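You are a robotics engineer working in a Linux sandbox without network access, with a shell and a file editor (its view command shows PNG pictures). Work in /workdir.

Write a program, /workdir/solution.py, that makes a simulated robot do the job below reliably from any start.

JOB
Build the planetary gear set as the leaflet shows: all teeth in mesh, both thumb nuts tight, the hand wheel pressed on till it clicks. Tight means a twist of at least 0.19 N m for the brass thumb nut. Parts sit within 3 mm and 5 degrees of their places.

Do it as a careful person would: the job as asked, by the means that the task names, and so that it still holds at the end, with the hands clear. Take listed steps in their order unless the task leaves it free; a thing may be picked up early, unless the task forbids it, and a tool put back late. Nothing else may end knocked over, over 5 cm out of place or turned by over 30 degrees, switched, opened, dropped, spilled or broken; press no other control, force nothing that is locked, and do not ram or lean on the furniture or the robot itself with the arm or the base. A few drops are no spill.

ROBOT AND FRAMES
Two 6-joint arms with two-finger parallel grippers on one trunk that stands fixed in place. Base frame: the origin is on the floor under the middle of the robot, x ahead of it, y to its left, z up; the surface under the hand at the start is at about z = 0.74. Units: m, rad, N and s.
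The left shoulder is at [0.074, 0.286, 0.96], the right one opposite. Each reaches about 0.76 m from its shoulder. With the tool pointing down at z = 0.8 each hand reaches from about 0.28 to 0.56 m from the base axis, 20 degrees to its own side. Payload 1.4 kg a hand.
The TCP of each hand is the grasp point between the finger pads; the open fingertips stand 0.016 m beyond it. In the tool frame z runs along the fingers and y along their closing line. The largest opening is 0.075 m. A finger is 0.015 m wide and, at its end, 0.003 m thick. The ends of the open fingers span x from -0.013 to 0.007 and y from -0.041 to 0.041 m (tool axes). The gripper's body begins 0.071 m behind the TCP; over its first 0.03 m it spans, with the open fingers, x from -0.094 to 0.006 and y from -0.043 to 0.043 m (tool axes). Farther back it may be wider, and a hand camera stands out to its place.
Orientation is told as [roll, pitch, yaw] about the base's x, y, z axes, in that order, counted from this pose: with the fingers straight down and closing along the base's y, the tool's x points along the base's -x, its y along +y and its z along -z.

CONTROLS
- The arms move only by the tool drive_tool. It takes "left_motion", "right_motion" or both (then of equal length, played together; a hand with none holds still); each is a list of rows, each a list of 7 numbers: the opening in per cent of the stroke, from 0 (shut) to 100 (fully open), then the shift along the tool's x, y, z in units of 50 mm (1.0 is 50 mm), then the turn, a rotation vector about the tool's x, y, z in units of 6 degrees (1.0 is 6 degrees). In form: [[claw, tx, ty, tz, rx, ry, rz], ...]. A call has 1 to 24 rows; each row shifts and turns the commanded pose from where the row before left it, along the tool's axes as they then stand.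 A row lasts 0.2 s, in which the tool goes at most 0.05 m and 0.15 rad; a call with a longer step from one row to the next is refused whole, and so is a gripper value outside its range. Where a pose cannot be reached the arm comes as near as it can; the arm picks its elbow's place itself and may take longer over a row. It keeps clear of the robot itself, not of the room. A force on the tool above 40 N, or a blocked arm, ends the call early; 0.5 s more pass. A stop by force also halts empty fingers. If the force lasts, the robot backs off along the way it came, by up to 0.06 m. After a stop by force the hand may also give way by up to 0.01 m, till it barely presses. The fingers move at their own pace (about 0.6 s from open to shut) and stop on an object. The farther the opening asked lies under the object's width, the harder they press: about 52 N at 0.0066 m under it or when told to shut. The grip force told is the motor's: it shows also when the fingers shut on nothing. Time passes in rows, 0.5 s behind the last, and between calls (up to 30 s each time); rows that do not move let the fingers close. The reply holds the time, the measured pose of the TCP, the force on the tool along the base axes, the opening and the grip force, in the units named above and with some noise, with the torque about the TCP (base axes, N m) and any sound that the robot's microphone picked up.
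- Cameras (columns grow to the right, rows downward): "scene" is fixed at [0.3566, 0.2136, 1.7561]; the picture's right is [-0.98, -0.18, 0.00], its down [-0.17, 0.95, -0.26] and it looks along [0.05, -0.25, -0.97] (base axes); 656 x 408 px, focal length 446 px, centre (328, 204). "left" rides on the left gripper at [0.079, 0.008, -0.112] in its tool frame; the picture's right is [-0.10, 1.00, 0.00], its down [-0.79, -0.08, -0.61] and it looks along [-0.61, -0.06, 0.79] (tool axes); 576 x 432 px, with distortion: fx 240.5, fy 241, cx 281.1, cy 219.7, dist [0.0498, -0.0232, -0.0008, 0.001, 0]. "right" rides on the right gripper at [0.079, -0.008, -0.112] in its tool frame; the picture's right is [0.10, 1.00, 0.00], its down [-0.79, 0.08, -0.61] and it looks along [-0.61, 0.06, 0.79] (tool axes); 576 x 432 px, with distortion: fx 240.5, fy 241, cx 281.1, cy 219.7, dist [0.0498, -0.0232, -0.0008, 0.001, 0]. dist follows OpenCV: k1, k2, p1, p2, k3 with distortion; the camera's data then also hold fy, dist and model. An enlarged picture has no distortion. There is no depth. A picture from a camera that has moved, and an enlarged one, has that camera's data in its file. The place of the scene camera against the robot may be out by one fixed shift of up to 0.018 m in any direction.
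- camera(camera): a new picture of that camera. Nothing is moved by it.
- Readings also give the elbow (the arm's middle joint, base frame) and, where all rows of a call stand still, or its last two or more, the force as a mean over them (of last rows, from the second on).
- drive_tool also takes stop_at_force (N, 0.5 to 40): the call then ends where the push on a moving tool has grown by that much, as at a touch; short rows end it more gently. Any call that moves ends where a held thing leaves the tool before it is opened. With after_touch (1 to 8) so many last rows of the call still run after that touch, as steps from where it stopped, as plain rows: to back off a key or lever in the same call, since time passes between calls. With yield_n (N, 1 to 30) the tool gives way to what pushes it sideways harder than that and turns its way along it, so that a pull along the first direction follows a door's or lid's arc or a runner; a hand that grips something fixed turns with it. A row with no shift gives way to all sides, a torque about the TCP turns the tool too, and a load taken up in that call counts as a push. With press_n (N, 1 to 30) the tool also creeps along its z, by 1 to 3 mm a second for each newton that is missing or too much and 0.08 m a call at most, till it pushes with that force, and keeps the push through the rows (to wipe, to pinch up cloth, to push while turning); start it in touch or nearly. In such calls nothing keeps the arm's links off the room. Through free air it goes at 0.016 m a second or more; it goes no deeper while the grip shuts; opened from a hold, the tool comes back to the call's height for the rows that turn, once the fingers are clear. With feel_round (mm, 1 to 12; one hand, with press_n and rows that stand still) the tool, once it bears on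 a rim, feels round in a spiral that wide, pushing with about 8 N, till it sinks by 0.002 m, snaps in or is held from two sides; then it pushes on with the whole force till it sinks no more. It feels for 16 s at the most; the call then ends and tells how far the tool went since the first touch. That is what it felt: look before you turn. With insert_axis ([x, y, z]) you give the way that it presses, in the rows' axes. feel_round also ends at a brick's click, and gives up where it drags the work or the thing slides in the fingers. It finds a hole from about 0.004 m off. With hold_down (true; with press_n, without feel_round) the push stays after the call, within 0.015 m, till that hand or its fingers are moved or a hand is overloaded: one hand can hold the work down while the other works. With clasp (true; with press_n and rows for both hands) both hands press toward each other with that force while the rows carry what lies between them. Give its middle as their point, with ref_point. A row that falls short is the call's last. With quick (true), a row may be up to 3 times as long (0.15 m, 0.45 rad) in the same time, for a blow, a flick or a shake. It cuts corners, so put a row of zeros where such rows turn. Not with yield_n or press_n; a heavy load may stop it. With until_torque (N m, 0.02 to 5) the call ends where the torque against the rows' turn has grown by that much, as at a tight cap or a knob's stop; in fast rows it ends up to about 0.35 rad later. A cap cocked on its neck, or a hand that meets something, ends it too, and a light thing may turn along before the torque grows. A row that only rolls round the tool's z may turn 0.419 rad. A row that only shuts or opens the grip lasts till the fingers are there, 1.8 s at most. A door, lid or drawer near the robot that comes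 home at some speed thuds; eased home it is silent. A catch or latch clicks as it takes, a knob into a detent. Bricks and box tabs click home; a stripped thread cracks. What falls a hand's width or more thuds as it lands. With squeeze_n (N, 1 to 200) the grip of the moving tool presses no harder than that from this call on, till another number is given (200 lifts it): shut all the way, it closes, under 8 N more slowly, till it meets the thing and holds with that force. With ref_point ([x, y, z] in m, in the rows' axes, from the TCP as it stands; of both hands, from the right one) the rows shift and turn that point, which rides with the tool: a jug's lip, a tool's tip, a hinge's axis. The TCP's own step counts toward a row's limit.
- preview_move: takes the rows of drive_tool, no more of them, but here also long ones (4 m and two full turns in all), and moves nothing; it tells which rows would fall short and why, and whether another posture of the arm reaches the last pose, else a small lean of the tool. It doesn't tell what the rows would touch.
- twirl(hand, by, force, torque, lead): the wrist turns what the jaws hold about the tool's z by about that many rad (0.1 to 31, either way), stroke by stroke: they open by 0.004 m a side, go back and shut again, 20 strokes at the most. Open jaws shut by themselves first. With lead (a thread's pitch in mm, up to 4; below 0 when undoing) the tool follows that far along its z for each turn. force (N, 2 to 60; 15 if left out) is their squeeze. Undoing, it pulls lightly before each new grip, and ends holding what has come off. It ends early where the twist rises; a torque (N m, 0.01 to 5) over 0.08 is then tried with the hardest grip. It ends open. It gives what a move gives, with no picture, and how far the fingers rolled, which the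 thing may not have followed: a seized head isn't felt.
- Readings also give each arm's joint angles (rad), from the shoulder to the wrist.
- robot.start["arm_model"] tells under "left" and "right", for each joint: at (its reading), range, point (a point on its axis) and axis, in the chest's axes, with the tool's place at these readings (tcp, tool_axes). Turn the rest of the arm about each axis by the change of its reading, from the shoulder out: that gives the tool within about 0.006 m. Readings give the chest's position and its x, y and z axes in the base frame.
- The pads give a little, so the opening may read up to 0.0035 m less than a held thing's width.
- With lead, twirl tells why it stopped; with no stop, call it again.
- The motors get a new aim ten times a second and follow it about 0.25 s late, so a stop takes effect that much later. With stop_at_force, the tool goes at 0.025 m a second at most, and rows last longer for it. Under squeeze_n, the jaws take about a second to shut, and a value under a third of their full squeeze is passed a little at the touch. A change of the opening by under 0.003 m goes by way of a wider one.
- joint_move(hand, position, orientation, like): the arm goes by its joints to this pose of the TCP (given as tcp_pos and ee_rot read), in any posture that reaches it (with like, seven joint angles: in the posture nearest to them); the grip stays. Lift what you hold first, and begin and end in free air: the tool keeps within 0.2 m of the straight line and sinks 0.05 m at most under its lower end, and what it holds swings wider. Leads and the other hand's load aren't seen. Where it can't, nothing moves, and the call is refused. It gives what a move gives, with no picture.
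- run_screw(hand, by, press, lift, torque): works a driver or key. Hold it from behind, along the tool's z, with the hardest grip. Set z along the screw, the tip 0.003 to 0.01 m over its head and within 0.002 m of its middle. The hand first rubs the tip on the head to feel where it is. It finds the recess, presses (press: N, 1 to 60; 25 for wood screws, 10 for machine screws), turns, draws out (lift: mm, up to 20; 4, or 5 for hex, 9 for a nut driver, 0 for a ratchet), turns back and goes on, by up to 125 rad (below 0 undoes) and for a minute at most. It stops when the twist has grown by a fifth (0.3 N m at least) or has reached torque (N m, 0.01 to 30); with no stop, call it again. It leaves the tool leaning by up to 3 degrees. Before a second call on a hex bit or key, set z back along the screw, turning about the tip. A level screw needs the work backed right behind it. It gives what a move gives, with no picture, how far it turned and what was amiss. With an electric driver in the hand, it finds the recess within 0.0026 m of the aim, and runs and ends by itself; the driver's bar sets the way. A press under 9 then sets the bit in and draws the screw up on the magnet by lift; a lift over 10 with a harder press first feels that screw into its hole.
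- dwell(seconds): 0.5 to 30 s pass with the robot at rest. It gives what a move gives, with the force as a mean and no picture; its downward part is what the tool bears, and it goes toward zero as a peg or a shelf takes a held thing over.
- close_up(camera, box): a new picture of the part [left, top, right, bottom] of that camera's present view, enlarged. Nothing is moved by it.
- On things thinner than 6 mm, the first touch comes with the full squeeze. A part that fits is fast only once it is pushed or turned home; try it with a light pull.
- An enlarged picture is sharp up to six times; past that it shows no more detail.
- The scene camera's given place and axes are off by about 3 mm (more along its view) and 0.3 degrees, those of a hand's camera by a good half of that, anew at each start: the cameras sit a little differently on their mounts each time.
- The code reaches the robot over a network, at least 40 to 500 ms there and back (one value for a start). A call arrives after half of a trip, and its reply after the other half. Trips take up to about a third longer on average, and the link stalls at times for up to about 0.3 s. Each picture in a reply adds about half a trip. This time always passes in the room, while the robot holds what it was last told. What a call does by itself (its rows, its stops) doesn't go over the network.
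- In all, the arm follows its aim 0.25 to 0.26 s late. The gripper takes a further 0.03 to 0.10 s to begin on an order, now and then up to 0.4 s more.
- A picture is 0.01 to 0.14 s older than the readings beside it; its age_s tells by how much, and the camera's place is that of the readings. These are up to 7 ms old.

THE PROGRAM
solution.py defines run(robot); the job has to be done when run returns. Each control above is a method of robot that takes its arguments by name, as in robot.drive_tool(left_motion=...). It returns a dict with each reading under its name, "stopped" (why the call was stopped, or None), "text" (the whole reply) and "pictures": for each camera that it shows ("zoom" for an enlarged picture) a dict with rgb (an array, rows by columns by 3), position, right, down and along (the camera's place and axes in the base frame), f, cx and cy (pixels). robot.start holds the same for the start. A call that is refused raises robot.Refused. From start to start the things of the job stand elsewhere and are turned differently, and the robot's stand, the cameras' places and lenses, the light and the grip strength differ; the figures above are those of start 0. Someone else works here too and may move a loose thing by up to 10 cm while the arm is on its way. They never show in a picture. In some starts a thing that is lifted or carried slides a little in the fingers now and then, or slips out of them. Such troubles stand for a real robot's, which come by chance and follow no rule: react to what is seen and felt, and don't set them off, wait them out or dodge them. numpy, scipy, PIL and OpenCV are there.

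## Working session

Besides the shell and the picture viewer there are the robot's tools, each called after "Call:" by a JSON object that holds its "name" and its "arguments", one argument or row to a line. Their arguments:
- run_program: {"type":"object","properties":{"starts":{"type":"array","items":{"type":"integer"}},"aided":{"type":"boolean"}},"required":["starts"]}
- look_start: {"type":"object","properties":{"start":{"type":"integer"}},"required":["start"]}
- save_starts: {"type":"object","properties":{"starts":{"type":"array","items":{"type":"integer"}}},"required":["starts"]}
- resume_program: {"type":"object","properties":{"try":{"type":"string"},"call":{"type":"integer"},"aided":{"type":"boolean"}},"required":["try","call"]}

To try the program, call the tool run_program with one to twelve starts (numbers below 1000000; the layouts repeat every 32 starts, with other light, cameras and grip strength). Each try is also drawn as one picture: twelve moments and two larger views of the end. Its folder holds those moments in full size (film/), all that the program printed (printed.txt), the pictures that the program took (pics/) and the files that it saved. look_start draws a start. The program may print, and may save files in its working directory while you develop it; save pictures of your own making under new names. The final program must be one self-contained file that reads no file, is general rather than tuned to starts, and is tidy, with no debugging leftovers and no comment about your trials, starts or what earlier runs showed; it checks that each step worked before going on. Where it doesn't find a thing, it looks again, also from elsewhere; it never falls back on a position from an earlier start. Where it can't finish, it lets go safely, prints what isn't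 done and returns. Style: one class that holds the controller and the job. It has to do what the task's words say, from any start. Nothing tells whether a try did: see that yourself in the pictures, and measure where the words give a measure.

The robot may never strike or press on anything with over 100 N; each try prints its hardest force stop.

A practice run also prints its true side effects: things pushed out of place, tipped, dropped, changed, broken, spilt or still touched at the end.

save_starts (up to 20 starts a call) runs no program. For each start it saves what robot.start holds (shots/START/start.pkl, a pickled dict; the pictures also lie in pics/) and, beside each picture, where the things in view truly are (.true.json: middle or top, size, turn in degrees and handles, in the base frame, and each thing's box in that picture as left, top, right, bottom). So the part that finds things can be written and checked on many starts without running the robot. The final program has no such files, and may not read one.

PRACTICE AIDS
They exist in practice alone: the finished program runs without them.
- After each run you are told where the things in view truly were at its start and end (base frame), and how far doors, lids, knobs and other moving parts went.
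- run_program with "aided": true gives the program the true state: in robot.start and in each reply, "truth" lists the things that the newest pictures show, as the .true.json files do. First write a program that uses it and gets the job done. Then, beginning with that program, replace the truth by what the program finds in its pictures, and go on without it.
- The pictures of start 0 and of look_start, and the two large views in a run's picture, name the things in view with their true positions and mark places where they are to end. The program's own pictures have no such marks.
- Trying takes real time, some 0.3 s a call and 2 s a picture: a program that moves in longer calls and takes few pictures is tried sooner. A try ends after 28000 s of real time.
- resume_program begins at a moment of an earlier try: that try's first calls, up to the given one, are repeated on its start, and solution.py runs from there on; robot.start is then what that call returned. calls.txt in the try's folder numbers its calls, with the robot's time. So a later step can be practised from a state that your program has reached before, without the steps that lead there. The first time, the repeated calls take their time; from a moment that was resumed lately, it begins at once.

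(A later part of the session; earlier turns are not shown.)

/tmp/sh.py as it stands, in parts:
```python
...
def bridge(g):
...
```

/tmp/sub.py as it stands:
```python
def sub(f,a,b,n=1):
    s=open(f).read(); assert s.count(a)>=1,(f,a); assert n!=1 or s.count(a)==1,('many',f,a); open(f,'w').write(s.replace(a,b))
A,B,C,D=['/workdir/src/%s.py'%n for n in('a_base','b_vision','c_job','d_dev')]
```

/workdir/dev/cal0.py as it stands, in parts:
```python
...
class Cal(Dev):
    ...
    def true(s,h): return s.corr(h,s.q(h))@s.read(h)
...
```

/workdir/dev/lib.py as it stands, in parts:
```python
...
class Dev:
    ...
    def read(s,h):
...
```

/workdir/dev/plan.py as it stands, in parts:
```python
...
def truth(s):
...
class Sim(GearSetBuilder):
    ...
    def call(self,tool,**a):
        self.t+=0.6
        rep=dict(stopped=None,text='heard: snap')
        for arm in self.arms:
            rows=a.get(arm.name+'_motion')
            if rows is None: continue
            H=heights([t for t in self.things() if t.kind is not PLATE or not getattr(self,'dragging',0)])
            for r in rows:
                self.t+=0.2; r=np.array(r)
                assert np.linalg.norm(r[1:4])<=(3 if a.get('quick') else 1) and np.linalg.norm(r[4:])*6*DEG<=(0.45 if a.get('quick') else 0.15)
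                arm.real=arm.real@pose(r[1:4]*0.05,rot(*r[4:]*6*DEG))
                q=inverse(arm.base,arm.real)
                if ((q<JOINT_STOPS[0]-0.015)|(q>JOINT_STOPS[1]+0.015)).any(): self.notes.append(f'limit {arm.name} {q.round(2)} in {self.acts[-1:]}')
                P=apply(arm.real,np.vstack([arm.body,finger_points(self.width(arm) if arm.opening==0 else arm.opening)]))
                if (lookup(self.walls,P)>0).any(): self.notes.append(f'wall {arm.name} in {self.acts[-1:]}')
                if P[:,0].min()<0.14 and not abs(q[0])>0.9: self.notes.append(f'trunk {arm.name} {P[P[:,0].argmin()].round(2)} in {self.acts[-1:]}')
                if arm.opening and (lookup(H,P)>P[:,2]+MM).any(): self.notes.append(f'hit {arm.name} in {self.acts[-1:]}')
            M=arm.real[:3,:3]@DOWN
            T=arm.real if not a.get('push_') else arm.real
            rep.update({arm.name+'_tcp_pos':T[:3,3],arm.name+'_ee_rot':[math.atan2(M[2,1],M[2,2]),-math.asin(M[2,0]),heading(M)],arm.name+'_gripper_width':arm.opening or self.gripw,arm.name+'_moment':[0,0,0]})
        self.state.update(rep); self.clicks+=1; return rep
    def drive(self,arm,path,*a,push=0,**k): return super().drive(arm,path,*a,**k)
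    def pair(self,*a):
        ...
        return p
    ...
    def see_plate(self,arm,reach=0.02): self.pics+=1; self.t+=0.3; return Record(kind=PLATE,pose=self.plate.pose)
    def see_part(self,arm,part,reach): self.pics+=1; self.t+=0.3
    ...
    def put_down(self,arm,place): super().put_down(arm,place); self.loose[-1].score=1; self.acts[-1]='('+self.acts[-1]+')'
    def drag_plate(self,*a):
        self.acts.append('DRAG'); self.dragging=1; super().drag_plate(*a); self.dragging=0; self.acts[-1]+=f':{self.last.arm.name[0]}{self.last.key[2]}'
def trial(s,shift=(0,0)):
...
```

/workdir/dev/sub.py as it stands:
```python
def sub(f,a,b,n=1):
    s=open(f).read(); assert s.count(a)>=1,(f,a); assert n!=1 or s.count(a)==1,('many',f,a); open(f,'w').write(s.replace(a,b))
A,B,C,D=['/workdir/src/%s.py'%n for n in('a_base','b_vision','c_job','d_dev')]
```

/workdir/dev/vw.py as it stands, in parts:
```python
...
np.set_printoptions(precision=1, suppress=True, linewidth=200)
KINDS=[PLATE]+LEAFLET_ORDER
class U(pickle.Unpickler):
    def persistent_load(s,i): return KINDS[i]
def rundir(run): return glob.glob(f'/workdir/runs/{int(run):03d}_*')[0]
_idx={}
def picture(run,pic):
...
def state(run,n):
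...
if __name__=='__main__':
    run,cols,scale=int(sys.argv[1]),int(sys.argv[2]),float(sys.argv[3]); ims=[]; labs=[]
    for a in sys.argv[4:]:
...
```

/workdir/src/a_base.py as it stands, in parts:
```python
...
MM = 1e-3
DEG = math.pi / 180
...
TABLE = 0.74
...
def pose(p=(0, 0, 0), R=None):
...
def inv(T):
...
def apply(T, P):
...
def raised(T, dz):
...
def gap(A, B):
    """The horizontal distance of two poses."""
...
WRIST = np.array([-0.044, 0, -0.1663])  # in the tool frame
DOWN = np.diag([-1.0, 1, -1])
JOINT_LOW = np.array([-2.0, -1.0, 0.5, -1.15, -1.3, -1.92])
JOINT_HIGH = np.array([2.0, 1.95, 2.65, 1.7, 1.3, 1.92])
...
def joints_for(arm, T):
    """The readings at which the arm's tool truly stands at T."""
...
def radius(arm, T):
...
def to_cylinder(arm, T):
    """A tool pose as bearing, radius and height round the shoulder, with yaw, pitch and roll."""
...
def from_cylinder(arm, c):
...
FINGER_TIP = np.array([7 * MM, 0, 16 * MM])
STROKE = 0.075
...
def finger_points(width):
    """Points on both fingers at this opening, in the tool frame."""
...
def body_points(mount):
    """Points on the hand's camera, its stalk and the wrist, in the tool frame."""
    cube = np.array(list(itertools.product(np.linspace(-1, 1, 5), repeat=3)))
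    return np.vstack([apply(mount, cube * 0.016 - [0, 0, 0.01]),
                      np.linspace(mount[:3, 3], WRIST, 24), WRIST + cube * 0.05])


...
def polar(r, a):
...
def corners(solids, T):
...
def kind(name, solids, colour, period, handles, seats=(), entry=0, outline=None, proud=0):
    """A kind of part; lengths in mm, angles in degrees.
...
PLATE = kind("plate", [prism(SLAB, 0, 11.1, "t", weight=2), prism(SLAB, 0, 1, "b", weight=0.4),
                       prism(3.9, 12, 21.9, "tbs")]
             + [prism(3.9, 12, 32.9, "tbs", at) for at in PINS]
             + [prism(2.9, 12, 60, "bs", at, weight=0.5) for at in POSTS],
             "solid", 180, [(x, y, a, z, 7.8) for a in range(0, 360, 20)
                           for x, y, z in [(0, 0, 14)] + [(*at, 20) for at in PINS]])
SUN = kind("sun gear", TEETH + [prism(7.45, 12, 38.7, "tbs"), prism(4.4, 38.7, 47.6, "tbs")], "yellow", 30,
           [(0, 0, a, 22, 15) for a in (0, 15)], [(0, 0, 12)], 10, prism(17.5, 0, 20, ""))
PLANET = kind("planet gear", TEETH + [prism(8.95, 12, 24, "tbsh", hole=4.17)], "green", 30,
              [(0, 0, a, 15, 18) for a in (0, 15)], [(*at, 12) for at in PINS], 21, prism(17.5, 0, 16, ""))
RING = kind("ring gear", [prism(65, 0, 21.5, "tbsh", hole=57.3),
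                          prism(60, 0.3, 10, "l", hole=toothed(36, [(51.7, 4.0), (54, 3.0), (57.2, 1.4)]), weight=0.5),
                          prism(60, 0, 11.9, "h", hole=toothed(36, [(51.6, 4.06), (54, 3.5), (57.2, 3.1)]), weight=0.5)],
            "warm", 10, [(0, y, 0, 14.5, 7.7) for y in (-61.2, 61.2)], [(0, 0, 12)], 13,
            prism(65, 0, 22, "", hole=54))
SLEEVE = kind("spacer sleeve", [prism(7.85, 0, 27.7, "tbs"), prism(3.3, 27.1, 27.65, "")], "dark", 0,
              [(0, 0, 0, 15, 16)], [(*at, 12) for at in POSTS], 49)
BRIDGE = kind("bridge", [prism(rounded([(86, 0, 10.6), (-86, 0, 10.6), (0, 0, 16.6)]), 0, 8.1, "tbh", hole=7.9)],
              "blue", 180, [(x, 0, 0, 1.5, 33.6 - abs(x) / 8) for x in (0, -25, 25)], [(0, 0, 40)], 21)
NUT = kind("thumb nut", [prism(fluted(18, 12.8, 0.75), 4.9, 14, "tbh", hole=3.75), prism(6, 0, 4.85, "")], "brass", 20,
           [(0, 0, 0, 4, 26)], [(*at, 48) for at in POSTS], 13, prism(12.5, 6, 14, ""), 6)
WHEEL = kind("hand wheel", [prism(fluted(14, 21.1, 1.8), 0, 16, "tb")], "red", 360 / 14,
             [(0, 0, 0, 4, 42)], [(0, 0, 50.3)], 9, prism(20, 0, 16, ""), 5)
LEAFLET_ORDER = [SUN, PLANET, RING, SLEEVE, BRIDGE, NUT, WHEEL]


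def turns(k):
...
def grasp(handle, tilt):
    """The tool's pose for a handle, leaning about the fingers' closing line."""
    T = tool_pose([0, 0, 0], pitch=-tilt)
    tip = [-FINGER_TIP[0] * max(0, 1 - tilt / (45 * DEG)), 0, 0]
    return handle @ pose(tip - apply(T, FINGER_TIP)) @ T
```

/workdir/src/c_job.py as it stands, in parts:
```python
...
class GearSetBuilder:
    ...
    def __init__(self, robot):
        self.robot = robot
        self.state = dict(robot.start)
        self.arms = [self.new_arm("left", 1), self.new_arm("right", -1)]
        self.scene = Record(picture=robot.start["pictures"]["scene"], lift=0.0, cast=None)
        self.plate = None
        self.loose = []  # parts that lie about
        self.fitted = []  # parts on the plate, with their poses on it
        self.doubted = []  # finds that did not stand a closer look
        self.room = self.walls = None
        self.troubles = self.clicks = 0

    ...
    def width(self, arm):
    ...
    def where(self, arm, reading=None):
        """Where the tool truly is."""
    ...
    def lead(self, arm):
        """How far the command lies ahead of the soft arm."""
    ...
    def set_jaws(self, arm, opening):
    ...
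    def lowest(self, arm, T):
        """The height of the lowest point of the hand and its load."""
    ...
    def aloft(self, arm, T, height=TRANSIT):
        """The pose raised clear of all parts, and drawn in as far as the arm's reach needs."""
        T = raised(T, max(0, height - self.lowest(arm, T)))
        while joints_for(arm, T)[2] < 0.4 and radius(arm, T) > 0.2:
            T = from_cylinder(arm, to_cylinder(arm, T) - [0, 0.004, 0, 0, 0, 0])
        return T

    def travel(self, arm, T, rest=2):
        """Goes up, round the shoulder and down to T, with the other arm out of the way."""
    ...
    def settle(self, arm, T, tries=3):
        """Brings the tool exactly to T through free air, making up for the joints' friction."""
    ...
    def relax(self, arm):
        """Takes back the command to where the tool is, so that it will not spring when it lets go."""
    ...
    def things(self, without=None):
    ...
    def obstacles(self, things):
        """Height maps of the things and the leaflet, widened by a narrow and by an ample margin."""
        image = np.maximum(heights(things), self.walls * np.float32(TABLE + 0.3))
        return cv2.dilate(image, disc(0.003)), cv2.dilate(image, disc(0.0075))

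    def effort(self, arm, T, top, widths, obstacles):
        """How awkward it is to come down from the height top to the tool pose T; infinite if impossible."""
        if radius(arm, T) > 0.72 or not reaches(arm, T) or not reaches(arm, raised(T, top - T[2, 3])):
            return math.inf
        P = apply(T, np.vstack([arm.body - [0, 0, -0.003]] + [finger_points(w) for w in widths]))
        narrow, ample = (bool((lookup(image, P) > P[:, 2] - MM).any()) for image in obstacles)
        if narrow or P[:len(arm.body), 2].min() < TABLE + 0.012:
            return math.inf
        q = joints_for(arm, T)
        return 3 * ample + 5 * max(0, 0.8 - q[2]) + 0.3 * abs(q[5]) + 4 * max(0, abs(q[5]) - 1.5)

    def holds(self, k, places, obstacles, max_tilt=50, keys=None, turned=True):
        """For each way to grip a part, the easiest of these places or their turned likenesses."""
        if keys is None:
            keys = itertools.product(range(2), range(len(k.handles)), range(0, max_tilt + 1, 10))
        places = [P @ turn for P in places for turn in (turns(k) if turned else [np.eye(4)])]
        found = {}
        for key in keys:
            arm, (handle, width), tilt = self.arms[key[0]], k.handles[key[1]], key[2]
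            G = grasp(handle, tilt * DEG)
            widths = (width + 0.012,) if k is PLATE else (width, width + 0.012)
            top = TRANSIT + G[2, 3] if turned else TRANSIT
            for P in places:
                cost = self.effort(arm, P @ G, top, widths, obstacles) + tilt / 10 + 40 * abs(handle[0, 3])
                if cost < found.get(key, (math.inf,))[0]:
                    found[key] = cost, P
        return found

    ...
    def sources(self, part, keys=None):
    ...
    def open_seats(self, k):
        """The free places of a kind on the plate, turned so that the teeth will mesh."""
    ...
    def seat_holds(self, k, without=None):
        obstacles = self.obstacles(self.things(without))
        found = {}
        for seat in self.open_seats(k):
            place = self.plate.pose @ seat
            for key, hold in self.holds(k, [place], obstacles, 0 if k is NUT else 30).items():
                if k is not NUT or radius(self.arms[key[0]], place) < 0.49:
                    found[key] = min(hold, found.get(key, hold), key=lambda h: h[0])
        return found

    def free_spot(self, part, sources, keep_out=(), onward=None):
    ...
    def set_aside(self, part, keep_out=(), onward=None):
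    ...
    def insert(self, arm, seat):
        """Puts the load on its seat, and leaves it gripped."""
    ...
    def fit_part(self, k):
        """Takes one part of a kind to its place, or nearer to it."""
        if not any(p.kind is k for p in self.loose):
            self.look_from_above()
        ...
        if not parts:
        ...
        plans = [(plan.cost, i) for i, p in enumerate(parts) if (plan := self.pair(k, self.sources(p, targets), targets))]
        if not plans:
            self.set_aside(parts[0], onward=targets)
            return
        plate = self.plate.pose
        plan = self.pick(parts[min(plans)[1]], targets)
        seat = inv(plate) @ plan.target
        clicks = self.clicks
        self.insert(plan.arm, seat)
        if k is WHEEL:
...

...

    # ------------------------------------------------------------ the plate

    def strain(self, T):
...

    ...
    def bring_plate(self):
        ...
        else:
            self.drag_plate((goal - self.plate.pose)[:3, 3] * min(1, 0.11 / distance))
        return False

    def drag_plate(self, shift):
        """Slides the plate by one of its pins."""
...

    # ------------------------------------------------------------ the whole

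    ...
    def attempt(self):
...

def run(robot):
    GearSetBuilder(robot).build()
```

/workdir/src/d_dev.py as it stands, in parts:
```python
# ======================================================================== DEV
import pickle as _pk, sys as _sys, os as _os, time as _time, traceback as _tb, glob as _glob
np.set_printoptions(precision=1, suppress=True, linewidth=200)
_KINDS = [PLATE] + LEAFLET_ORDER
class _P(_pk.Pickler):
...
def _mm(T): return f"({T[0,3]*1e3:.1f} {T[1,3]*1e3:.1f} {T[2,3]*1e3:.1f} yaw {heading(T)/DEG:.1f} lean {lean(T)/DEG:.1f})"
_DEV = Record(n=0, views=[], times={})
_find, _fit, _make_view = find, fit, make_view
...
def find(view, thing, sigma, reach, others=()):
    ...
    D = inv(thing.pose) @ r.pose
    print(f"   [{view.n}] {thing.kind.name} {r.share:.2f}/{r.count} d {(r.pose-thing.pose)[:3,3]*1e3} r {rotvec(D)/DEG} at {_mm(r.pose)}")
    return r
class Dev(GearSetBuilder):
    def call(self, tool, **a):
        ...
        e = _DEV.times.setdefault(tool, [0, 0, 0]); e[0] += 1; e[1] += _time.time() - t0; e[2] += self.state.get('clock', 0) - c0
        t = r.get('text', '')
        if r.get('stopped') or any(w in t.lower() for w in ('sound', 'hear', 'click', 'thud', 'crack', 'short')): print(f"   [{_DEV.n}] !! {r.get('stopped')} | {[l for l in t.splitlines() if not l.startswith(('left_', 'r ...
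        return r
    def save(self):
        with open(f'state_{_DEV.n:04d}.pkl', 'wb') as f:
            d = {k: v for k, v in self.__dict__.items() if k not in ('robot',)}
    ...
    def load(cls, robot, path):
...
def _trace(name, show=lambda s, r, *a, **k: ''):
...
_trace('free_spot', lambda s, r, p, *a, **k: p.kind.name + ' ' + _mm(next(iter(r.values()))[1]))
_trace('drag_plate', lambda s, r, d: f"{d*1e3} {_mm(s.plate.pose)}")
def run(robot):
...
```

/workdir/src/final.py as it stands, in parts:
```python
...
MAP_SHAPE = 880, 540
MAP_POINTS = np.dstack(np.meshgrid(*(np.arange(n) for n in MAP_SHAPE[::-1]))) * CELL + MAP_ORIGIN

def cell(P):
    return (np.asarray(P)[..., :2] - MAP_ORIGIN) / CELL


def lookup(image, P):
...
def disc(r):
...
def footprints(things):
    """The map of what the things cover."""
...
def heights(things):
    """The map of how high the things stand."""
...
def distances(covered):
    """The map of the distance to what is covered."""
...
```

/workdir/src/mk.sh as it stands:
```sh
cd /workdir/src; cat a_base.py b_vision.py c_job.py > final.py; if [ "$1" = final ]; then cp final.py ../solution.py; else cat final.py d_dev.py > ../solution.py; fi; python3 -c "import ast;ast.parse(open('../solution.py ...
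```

```bash
cd /workdir; cp -r src dev/src_before_r20; python3 - <<'E'
import sys; sys.path.insert(0,'dev')
from sub import *
sub(A,"JOINT_LOW = np.array([-2.0, -1.0, 0.5, -1.15, -1.3, -1.92])","JOINT_LOW = np.array([-2.0, -1.0, 0.33, -1.15, -1.3, -1.92])")
sub(A,'''    """Points on the hand's camera, its stalk and the wrist, in the tool frame."""''','''    """Points on the hand's camera, its stalk, the gripper's body and the wrist, in the tool frame."""''')
sub(A,'''    return np.vstack([apply(mount, cube * 0.016 - [0, 0, 0.01]),
                      np.linspace(mount[:3, 3], WRIST, 24), WRIST + cube * 0.05])''','''    return np.vstack([apply(mount, cube * 0.016 - [0, 0, 0.01]), np.linspace(mount[:3, 3], WRIST, 24),
                      cube * [0.05, 0.043, 0.015] - [0.044, 0, 0.086], WRIST + cube * 0.05])''')
sub(A,'''    tip = [-FINGER_TIP[0] * max(0, 1 - tilt / (45 * DEG)), 0, 0]
''','''    tip = np.array([np.interp(tilt / DEG, [-30, 0, 45, 55], [-8, -7, 0, -3]), 0, 12 * math.sin(max(0, -tilt))]) * MM
''')
sub(A,'''NUT = kind(''','''HOOK = kind("bridge", BRIDGE.solids, "blue", 180, [(0, 0, a, 3, 0) for a in range(0, 360, 15)])  # by its hole
NUT = kind(''')
sub(A,'''LEAFLET_ORDER = [SUN, PLANET, RING, SLEEVE, BRIDGE, NUT, WHEEL]
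''','''LEAFLET_ORDER = [SUN, PLANET, RING, SLEEVE, BRIDGE, NUT, WHEEL]
TILTS = (-30, -20, 0, 10, 20, 30, 40, 45, 50, 55)  # degrees by which the fingers may lean
''')
sub(B,'''

def cell(P):''','''STAND = np.where((MAP_POINTS[..., 0] < 0.168) & (np.abs(MAP_POINTS[..., 1]) < 0.44), 0.885, 0)  # bears the arms


def cell(P):''')
sub(C,'''        self.room = self.walls = None
''','''        self.room = None  # map of the distance to the edge of the usable table
        self.walls = np.zeros(MAP_SHAPE, np.uint8)  # map of what stands tall
''')
sub(C,'''        """The pose raised clear of all parts, and drawn in as far as the arm's reach needs."""
        T = raised(T, max(0, height - self.lowest(arm, T)))
        while joints_for(arm, T)[2] < 0.4 and radius(arm, T) > 0.2:
            T = from_cylinder(arm, to_cylinder(arm, T) - [0, 0.004, 0, 0, 0, 0])
        return T
''','''        """The pose raised clear of all parts and the stand, and drawn in as the reach and the leaflet need."""
        T = raised(T, max(0, height - self.lowest(arm, T)))
        hand = np.vstack([arm.body, finger_points(STROKE)])
        while radius(arm, T) > 0.4 and (joints_for(arm, T)[2] < 0.3 or lookup(self.walls, apply(T, hand)).any()):
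            T = from_cylinder(arm, to_cylinder(arm, T) - [0, 0.004, 0, 0, 0, 0])
        P = apply(T, hand)
        return raised(T, max(0, (lookup(STAND, P - [0.008, 0, 0]) + 0.012 - P[:, 2]).max()))
''')
sub(C,'''        """Height maps of the things and the leaflet, widened by a narrow and by an ample margin."""
        image = np.maximum(heights(things), self.walls * np.float32(TABLE + 0.3))
''','''        """Height maps of the things, the stand and the leaflet, widened by a narrow and by an ample margin."""
        image = np.float32(np.maximum.reduce([heights(things), STAND, self.walls * (TABLE + 0.3)]))
''')
sub(C,"P[:len(arm.body), 2].min() < TABLE + 0.012","P[:len(arm.body), 2].min() < TABLE + 0.008")
sub(C,"def holds(self, k, places, obstacles, max_tilt=50, keys=None, turned=True):","def holds(self, k, places, obstacles, max_tilt=55, keys=None, turned=True):")
sub(C,"range(0, max_tilt + 1, 10))","[t for t in TILTS if abs(t) <= max_tilt])")
sub(C,'''            widths = (width + 0.012,) if k is PLATE else (width, width + 0.012)
''','''            widths = (0,) if k is HOOK else (width + 0.012,) if k is PLATE else (width, width + 0.012)
''')
sub(C,"+ tilt / 10 + 40 * abs(handle[0, 3])","+ max(tilt / 10, -tilt / 5) + 40 * abs(handle[0, 3])")
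sub(C,'''        if not plans:
            self.set_aside(parts[0], onward=targets)
            return
''','''        if not plans:
            movable = [p for p in parts if self.sources(p)]
            if k is BRIDGE and not movable:
                self.hook_bridge(parts[0])
            else:
                self.set_aside((movable or parts)[0], onward=targets)
            return
''')
s=open(C).read()
i=s.index('    def drag_plate(self, shift):'); j=s.index('    # ------------------------------------------------------------ the whole')
s=s[:i]+'''    def hook_bridge(self, bridge):
        """Draws a bridge that cannot be gripped to the nearest place where it can."""
        others = self.things(bridge)
        obstacles = self.obstacles(others)
        space = np.minimum(distances(footprints(others)), self.room)
        outline = corners(BRIDGE.solids, bridge.pose)
        hooks = self.holds(HOOK, [bridge.pose], obstacles, turned=False)
        options = []
        for length, angle in itertools.product(np.arange(0.03, 0.22, 0.02), np.arange(0, 360, 15) * DEG):
            shift = np.r_[polar(length, angle)[0], 0]
            clearances = [lookup(space, outline + shift * t).min() for t in np.linspace(0, 1, 12)]
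            if min(clearances) >= min(clearances[0], 0.005) and clearances[-1] > 0.012:
                goal = pose(shift) @ bridge.pose
                grips = self.holds(BRIDGE, [goal], obstacles)
                if grips and self.holds(HOOK, [goal], obstacles, keys=hooks, turned=False):
                    options.append((30 * length + min(cost for cost, _ in grips.values()), shift))
        if not options:
            raise RuntimeError("the bridge cannot be drawn within reach")
        self.drag(bridge, HOOK, min(options, key=lambda o: o[0])[1])

    def drag(self, thing, k, shift):
        """Slides the plate by one of its pins, or the bridge by its hole."""
        def look():
            return self.see_plate(arm) if k is PLATE else self.see_part(arm, thing, 0.025)

        for _ in range(2):
            ends = [thing, Record(kind=k, pose=pose(shift) @ thing.pose)]
            plan = self.pair(k, *(self.holds(k, [p.pose], self.obstacles(self.things(thing) + [p] * (k is PLATE)),
                                             turned=False) for p in ends))
            if plan is None:
                raise RuntimeError(f"the {k.name} cannot be got hold of")
            arm = plan.arm
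            arm.opening = STROKE
            self.travel(arm, self.aloft(arm, thing.pose @ plan.grasp))
            look()
            T = thing.pose @ plan.grasp
            if gap(T, self.where(arm)) < 0.015:
                break
        opening = arm.opening = plan.width + 0.012 * (k is PLATE)
        self.drive(arm, [self.aloft(arm, T)], rest=2)
        self.drive(arm, [raised(T, 0.012)], pace=0.02, rest=1)
        look()
        T = thing.pose @ plan.grasp
        self.settle(arm, T)
        self.set_jaws(arm, 0)
        if abs(self.width(arm) - plan.width) > 3 * MM:
            raise RuntimeError(f"the fingers did not get hold of the {k.name}")
        start = self.where(arm)
        self.drive(arm, [pose(shift * t) @ T for t in np.linspace(0, 1, 6)], pace=0.008)
        self.drive(arm, [pose(shift) @ T], np.clip(self.lead(arm) * [1, 1, 0], -0.015, 0.015), pace=0.008)
        self.relax(arm)
        thing.pose = pose((self.where(arm) - start)[:3, 3] * [1, 1, 0]) @ thing.pose
        self.set_jaws(arm, opening)
        self.drive(arm, [self.aloft(arm, self.where(arm))], pace=0.015, rest=2)
        look()

'''+s[j:]
open(C,'w').write(s)
sub(C,"self.drag_plate((goal - self.plate.pose)[:3, 3] * min(1, 0.11 / distance))","self.drag(self.plate, PLATE, (goal - self.plate.pose)[:3, 3] * min(1, 0.11 / distance))")
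sub(C,"    # ------------------------------------------------------------ the plate\n","    # ------------------------------------------------------------ bringing things within reach\n")
sub(C,'''

def run(robot):''','''
    def build(self):
        for _ in range(90):
            if self.attempt():
                print("The gear set is built.")
                return
            if self.troubles > 24:
                break
        print("Not done.")


def run(robot):''')
sub(D,'''_trace('drag_plate', lambda s, r, d: f"{d*1e3} {_mm(s.plate.pose)}")''','''_trace('drag', lambda s, r, t, k, d: f"{k.name} {d*1e3} {_mm(t.pose)}")''')
sub(D,"_KINDS = [PLATE] + LEAFLET_ORDER","_KINDS = [PLATE] + LEAFLET_ORDER + [HOOK]")
f='/workdir/dev/plan.py'
sub(f,'''    def drag_plate(self,*a):
        self.acts.append('DRAG'); self.dragging=1; super().drag_plate(*a);''','''    def drag(self,*a):
        self.acts.append('DRAG'+a[1].name+str((a[2][:2]*1e3).round())); self.dragging=a[0]; super().drag(*a);''')
sub(f,"if t.kind is not PLATE or not getattr(self,'dragging',0)]","if t is not getattr(self,'dragging',0)]")
sub(f,"if P[:,0].min()<0.14 and not abs(q[0])>0.9: self.notes.append(f'trunk {arm.name} {P[P[:,0].argmin()].round(2)} in {self.acts[-1:]}')","if (lookup(STAND,P)>P[:,2]).any(): self.notes.append(f'trunk {arm.name} {(P[(lookup(STAND,P)-P[:,2]).argmax()]*1e3).round()} in {self.acts[-1:]}')")
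sub(f,"if arm.opening and (lookup(H,P)>P[:,2]+MM).any(): self.notes.append(f'hit {arm.name} in {self.acts[-1:]}')","if arm.opening and arm.load is None and (lookup(H,P)>P[:,2]+MM).any(): self.notes.append(f'hit {arm.name} {(apply(inv(arm.real),P[(lookup(H,P)-P[:,2]).argmax()])*1e3).round()} w {arm.opening*1e3:.0f} z {arm.real[2,3]*1e3:.0f} by {(lookup(H,P)-P[:,2]).max()*1e3:.0f} in {self.acts[-1:]}')")
sub(f,"if (lookup(self.walls,P)>0).any():","if (lookup(cv2.erode(self.walls,disc(0.004)),P)>0).any():")
f='/workdir/dev/vw.py'
sub(f,"KINDS=[PLATE]+LEAFLET_ORDER","KINDS=[PLATE]+LEAFLET_ORDER+[HOOK]")
sub(f,'''def rundir(run): return glob.glob(f'/workdir/runs/{int(run):03d}_*')[0]''','''def rundir(run):
    r,_,s=str(run).partition(':'); return glob.glob(f'/workdir/runs/{int(r):03d}_start{s or "*"}')[0]''')
sub(f,"run,cols,scale=int(sys.argv[1])","run,cols,scale=sys.argv[1]"+"",1)
E
sed -i 's/run,cols,scale=sys.argv\[1\],int/run,cols,scale=sys.argv[1],int/' dev/vw.py; grep -n "run,cols" dev/vw.py
(python3 dev/plan.py 0 1 2 3 4 5 6 7 > /tmp/p1.txt 2>&1 &  python3 dev/plan.py 8 9 10 11 12 13 14 15 > /tmp/p2.txt 2>&1; wait); cat /tmp/p1.txt /tmp/p2.txt | cut -c1-420
```

```text
65:    run,cols,scale=sys.argv[1],int(sys.argv[2]),float(sys.argv[3]); ims=[]; labs=[]
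0 ok t=1037 pics=219 cpu=13 (420.0 0.0 740.0 yaw 70.0 lean 0.0) (sun:l0) (bridge:r10) DRAGplate[-58.  77.]:r0 sun:l0 planet:r0 planet:r0 planet:r30 (planet:r40) planet:r0 ring:l0 spacer:l0 spacer:l0 bridge:l0 thumb:r0 tighten (thumb:r30) thumb:l0 tighten hand:r0
1 ok t=958 pics=205 cpu=12 (340.0 50.0 740.0 yaw -176.0 lean 0.0) (bridge:l0) DRAGplate[-74. -64.]:l0 sun:l0 planet:r0 planet:r0 planet:r0 planet:r30 ring:l0 spacer:l0 spacer:l20 bridge:l0 thumb:l0 tighten (thumb:l40) thumb:l0 tighten hand:l30
      wall right in ['planet']
2 ok t=1020 pics=218 cpu=19 (400.0 -10.0 740.0 yaw -91.0 lean 0.0) (spacer:l0) (thumb:r0) DRAGplate[-81.   1.]:r0 sun:l0 planet:r0 planet:r0 planet:r0 planet:r0 ring:l0 spacer:l0 spacer:l0 DRAGbridge[-130.   75.]:l45 bridge:l0 thumb:r0 tighten (thumb:r0) thumb:l0 tighten hand:r20
3 ok t=1057 pics=228 cpu=14 (400.0 -130.0 740.0 yaw -6.0 lean 0.0) (planet:r0) (bridge:l10) DRAGplate[-95. -55.]:r30 DRAGplate[-79. -45.]:r0 sun:l20 planet:r0 planet:r0 planet:r0 (planet:r45) planet:r0 ring:l10 spacer:l0 (spacer:l40) spacer:r0 bridge:l30 thumb:r0 tighten thumb:r0 tighten hand:r20
4 ok t=1025 pics=218 cpu=18 (410.0 40.0 740.0 yaw 31.0 lean 0.0) (planet:r0) (bridge:l10) DRAGplate[-106.   30.]:r30 DRAGplate[-55.  15.]:l0 sun:l0 planet:r0 planet:r0 planet:r0 planet:r30 ring:l0 spacer:l0 spacer:l0 bridge:l0 thumb:r0 tighten (thumb:r0) thumb:l0 tighten hand:r0
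5 ok t=1051 pics=225 cpu=18 (380.0 -20.0 740.0 yaw 100.0 lean 0.0) (spacer:l0) (planet:r0) (bridge:l0) DRAGplate[-109.   17.]:r20 DRAGplate[-80.  32.]:r0 sun:l0 planet:r0 planet:r0 planet:r0 planet:r0 ring:l0 spacer:l0 spacer:l20 bridge:l0 thumb:r0 tighten (thumb:r30) thumb:r0 tighten hand:r0
6 ok t=1016 pics=218 cpu=15 (400.0 30.0 740.0 yaw -81.0 lean 0.0) (spacer:l0) DRAGplate[-110.   -2.]:l0 DRAGplate[-25.  -0.]:l0 sun:l0 planet:r0 planet:r0 planet:r0 planet:r20 ring:l0 spacer:l0 spacer:r0 bridge:l0 thumb:r0 tighten (thumb:r0) thumb:l0 tighten (hand:r45) hand:r0
7 ok t=957 pics=205 cpu=13 (360.0 30.0 740.0 yaw -78.0 lean 0.0) (bridge:l0) DRAGplate[-95. -11.]:l0 sun:l0 planet:l0 planet:r0 planet:r0 planet:r0 ring:l0 spacer:l-20 (spacer:l-20) spacer:r0 bridge:l0 thumb:r0 tighten thumb:l0 tighten hand:r30
8 ok t=996 pics=211 cpu=14 (380.0 -10.0 740.0 yaw -61.0 lean 0.0) (spacer:l0) (planet:r0) DRAGplate[-92.  60.]:r0 DRAGplate[-55.  35.]:r0 sun:l0 planet:r0 planet:r0 planet:r0 planet:r0 ring:l0 spacer:l0 spacer:l20 bridge:r0 thumb:r0 tighten thumb:r0 tighten hand:r20
9 ok t=1096 pics=232 cpu=20 (400.0 -20.0 740.0 yaw 125.0 lean 0.0) (sun:l0) (planet:r0) (planet:r0) (bridge:r30) DRAGplate[-110.   -2.]:r40 (thumb:r0) DRAGplate[-99.  -1.]:r0 sun:l0 planet:r0 planet:r0 planet:r0 planet:l-20 ring:l30 spacer:l0 spacer:l30 bridge:r0 thumb:r0 tighten thumb:r0 tighten hand:r20
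10 ok t=1097 pics=232 cpu=18 (370.0 20.0 740.0 yaw -90.0 lean 0.0) (planet:l0) (bridge:l0) DRAGplate[-110.   -4.]:l0 DRAGplate[-50.  -1.]:l0 sun:l0 planet:l0 planet:r0 planet:r0 (planet:r50) planet:r0 ring:l0 spacer:l0 spacer:l0 bridge:l0 thumb:r0 tighten (thumb:r0) thumb:l0 tighten (hand:r50) hand:r0
11 ok t=1058 pics=225 cpu=19 (390.0 0.0 740.0 yaw -85.0 lean 0.0) (bridge:l0) DRAGplate[-91.  62.]:r0 DRAGplate[-20.  14.]:r0 (sun:l45) sun:l0 planet:r0 planet:r0 planet:r0 planet:r0 ring:l0 spacer:l0 spacer:r0 bridge:l0 thumb:r0 tighten (thumb:r30) thumb:l0 tighten (hand:r45) hand:r0
12 ok t=983 pics=211 cpu=13 (370.0 70.0 740.0 yaw -168.0 lean 0.0) (bridge:l0) DRAGplate[-109.   16.]:l0 DRAGplate[-64.  10.]:l0 sun:l0 planet:r0 planet:r0 planet:r0 planet:r30 ring:l0 spacer:l0 spacer:l0 bridge:l0 thumb:r0 tighten (thumb:r0) thumb:l0 tighten hand:r30
13 ok t=1083 pics=232 cpu=18 (390.0 -0.0 740.0 yaw 85.0 lean 0.0) (spacer:l0) (thumb:r0) (bridge:r0) DRAGplate[-110.    7.]:r30 DRAGplate[-78.   5.]:r0 sun:r0 planet:r0 planet:r0 planet:r0 (planet:r40) planet:r0 ring:l0 spacer:l0 spacer:l0 bridge:r0 thumb:r0 tighten (thumb:r0) thumb:l0 tighten hand:r20
14 ok t=1001 pics=212 cpu=14 (379.5 39.2 740.0 yaw -85.0 lean 0.0) (sun:l0) (bridge:r0) DRAGplate[-100.  -47.]:l0 sun:l0 planet:r0 planet:l0 planet:r0 planet:r0 ring:l0 spacer:r0 spacer:l0 bridge:r0 thumb:r0 tighten (thumb:r40) thumb:l0 tighten hand:r20
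      wall right in ['bridge:r0']
      wall right in ['thumb']
      wall right in ['hand']
15 ok t=1060 pics=224 cpu=13 (410.0 130.0 740.0 yaw 170.0 lean 0.0) (bridge:r0) DRAGplate[-87.  68.]:r30 DRAGplate[-87.  68.]:l0 DRAGplate[-9.  7.]:l0 sun:l0 planet:l0 planet:r0 planet:r30 planet:r30 ring:l0 spacer:l0 spacer:l0 bridge:r30 (thumb:r0) thumb:l0 tighten (thumb:r0) thumb:l0 tighten hand:l0
```

```bash
cd /workdir; python3 - <<'E'
import json,glob
j=json.load(open(glob.glob('shots/0/pics/*scene.true.json')[0])); L=j if isinstance(j,list) else j['things']
for t in L[:6]: print(t)
print([t['name'] for t in L])
import sys; sys.path.insert(0,'dev')
from sub import *
sub(C,'''        for seat in self.open_seats(k):
            place = self.plate.pose @ seat
            for key, hold in self.holds(k, [place], obstacles, 0 if k is NUT else 30).items():
                if k is not NUT or radius(self.arms[key[0]], place) < 0.49:
                    found[key] = min(hold, found.get(key, hold), key=lambda h: h[0])
        return found
''','''        return self.holds(k, [self.plate.pose @ seat for seat in self.open_seats(k)], obstacles, 30)
''')
sub(C,'''        obstacles = self.obstacles(self.things(without))
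        found = {}
''','''        obstacles = self.obstacles(self.things(without))
''')
sub(D,'''        t = r.get('text', '')
''','''        t = r.get('text', '')
        if r.get('truth') and r.get('pictures'):
            _DEV.truth = r['truth']
            with open('truth.txt', 'a') as f: print(_json.dumps([_DEV.n, r.get('clock'), r['truth']]), file=f)
''')
sub(D,"import pickle as _pk,","import json as _json, pickle as _pk,")
sub(D,"_DEV = Record(n=0,","_DEV = Record(truth=None, n=0,")
sub(D,'''at {_mm(r.pose)}")
    return r''','''at {_mm(r.pose)}{_true(r)}")
    return r
def _true(r):
    try:
        c = apply(r.pose, [0, 0, r.kind.height / 2]); L = _DEV.truth if isinstance(_DEV.truth, list) else _DEV.truth['things']
        t = min((t for t in L if r.kind.name in t['name']), key=lambda t: np.linalg.norm(c - t['centre']))
        return f" TRUE {(t['centre'] - c) * 1e3}"
    except Exception: return \'\'''')
E
cat > dev/go.sh <<'E'
#!/bin/sh
# go.sh RUN:START CALL STEPS MAXTROUBLES MINUTES
if [ "$1" = 0 ]; then S=None; else S="'/workdir/runs/$(printf %03d ${1%%:*})_start${1##*:}/state_$(printf %04d $2).pkl'"; fi
cat > /workdir/src/cfg.py <<EOT
STATE=$S
def main(d):
    d.troubles=0
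    for i in range($3):
        d.save(); print('STATE',_DEV.n,'t',d.state['clock'],_time.strftime('%H:%M:%S'))
        if _time.time()>$(( $(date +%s) + 60*${5:-70} )): print('OUT OF TIME'); break
        try:
            if d.attempt(): print('FINISHED'); break
        except Exception:
            _tb.print_exc(file=_sys.stdout); d.troubles+=3
        if d.troubles>=${4:-4}: break
    d.save(); print('STATE',_DEV.n,'t',d.state['clock'])
EOT
sh /workdir/src/mk.sh
E
python3 dev/plan.py 4 15 | cut -c1-400; grep -n "def seat_holds" -A4 src/c_job.py
```

```text
{'name': 'gear plate', 'centre': [0.478, -0.077, 0.77], 'size': [0.208, 0.152, 0.061], 'yaw': 70.0, 'tilt': 0, 'foot_top_z': [0.74, 0.801], 'box': [249, 137, 337, 238]}
{'name': 'sun gear', 'centre': [0.441, 0.101, 0.764], 'size': [0.041, 0.041, 0.048], 'yaw': 158.0, 'tilt': 0, 'foot_top_z': [0.74, 0.788], 'box': [290, 255, 308, 274]}
{'name': 'planet gear', 'centre': [0.426, -0.295, 0.752], 'size': [0.041, 0.041, 0.024], 'yaw': -76.0, 'tilt': 0, 'foot_top_z': [0.74, 0.764]}
{'name': 'planet gear', 'centre': [0.641, -0.191, 0.752], 'size': [0.041, 0.041, 0.024], 'yaw': -30.0, 'tilt': 0, 'foot_top_z': [0.74, 0.764], 'box': [233, 123, 250, 140]}
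{'name': 'planet gear', 'centre': [0.346, -0.325, 0.752], 'size': [0.041, 0.041, 0.024], 'yaw': -142.0, 'tilt': 0, 'foot_top_z': [0.74, 0.764]}
{'name': 'planet gear', 'centre': [0.668, -0.292, 0.752], 'size': [0.041, 0.041, 0.024], 'yaw': -38.0, 'tilt': 0, 'foot_top_z': [0.74, 0.764], 'box': [231, 85, 248, 101]}
['gear plate', 'sun gear', 'planet gear', 'planet gear', 'planet gear', 'planet gear', 'ring gear', 'spacer sleeve', 'spacer sleeve', 'gear bridge', 'brass thumb nut', 'brass thumb nut', 'hand wheel']
4 ok t=991 pics=211 cpu=14 (410.0 40.0 740.0 yaw 31.0 lean 0.0) (planet:r0) (bridge:l10) DRAGplate[-106.   30.]:r30 DRAGplate[-55.  15.]:l0 sun:l0 planet:r0 planet:r0 planet:r0 planet:r30 ring:l0 spacer:l0 spacer:l0 bridge:l0 thumb:r0 tighten thumb:r30 tighten hand:r0
15 ok t=997 pics=210 cpu=12 (410.0 130.0 740.0 yaw 170.0 lean 0.0) (bridge:r0) DRAGplate[-87.  68.]:r30 DRAGplate[-87.  68.]:l0 DRAGplate[-9.  7.]:l0 sun:l0 planet:l0 planet:r0 planet:r30 planet:r30 ring:l0 spacer:l0 spacer:l0 bridge:r30 thumb:r0 tighten thumb:r30 tighten hand:l0
410:    def seat_holds(self, k, without=None):
411-        obstacles = self.obstacles(self.things(without))
412-        return self.holds(k, [self.plate.pose @ seat for seat in self.open_seats(k)], obstacles, 30)
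413-
414-    def free_spot(self, part, sources, keep_out=(), onward=None):
```

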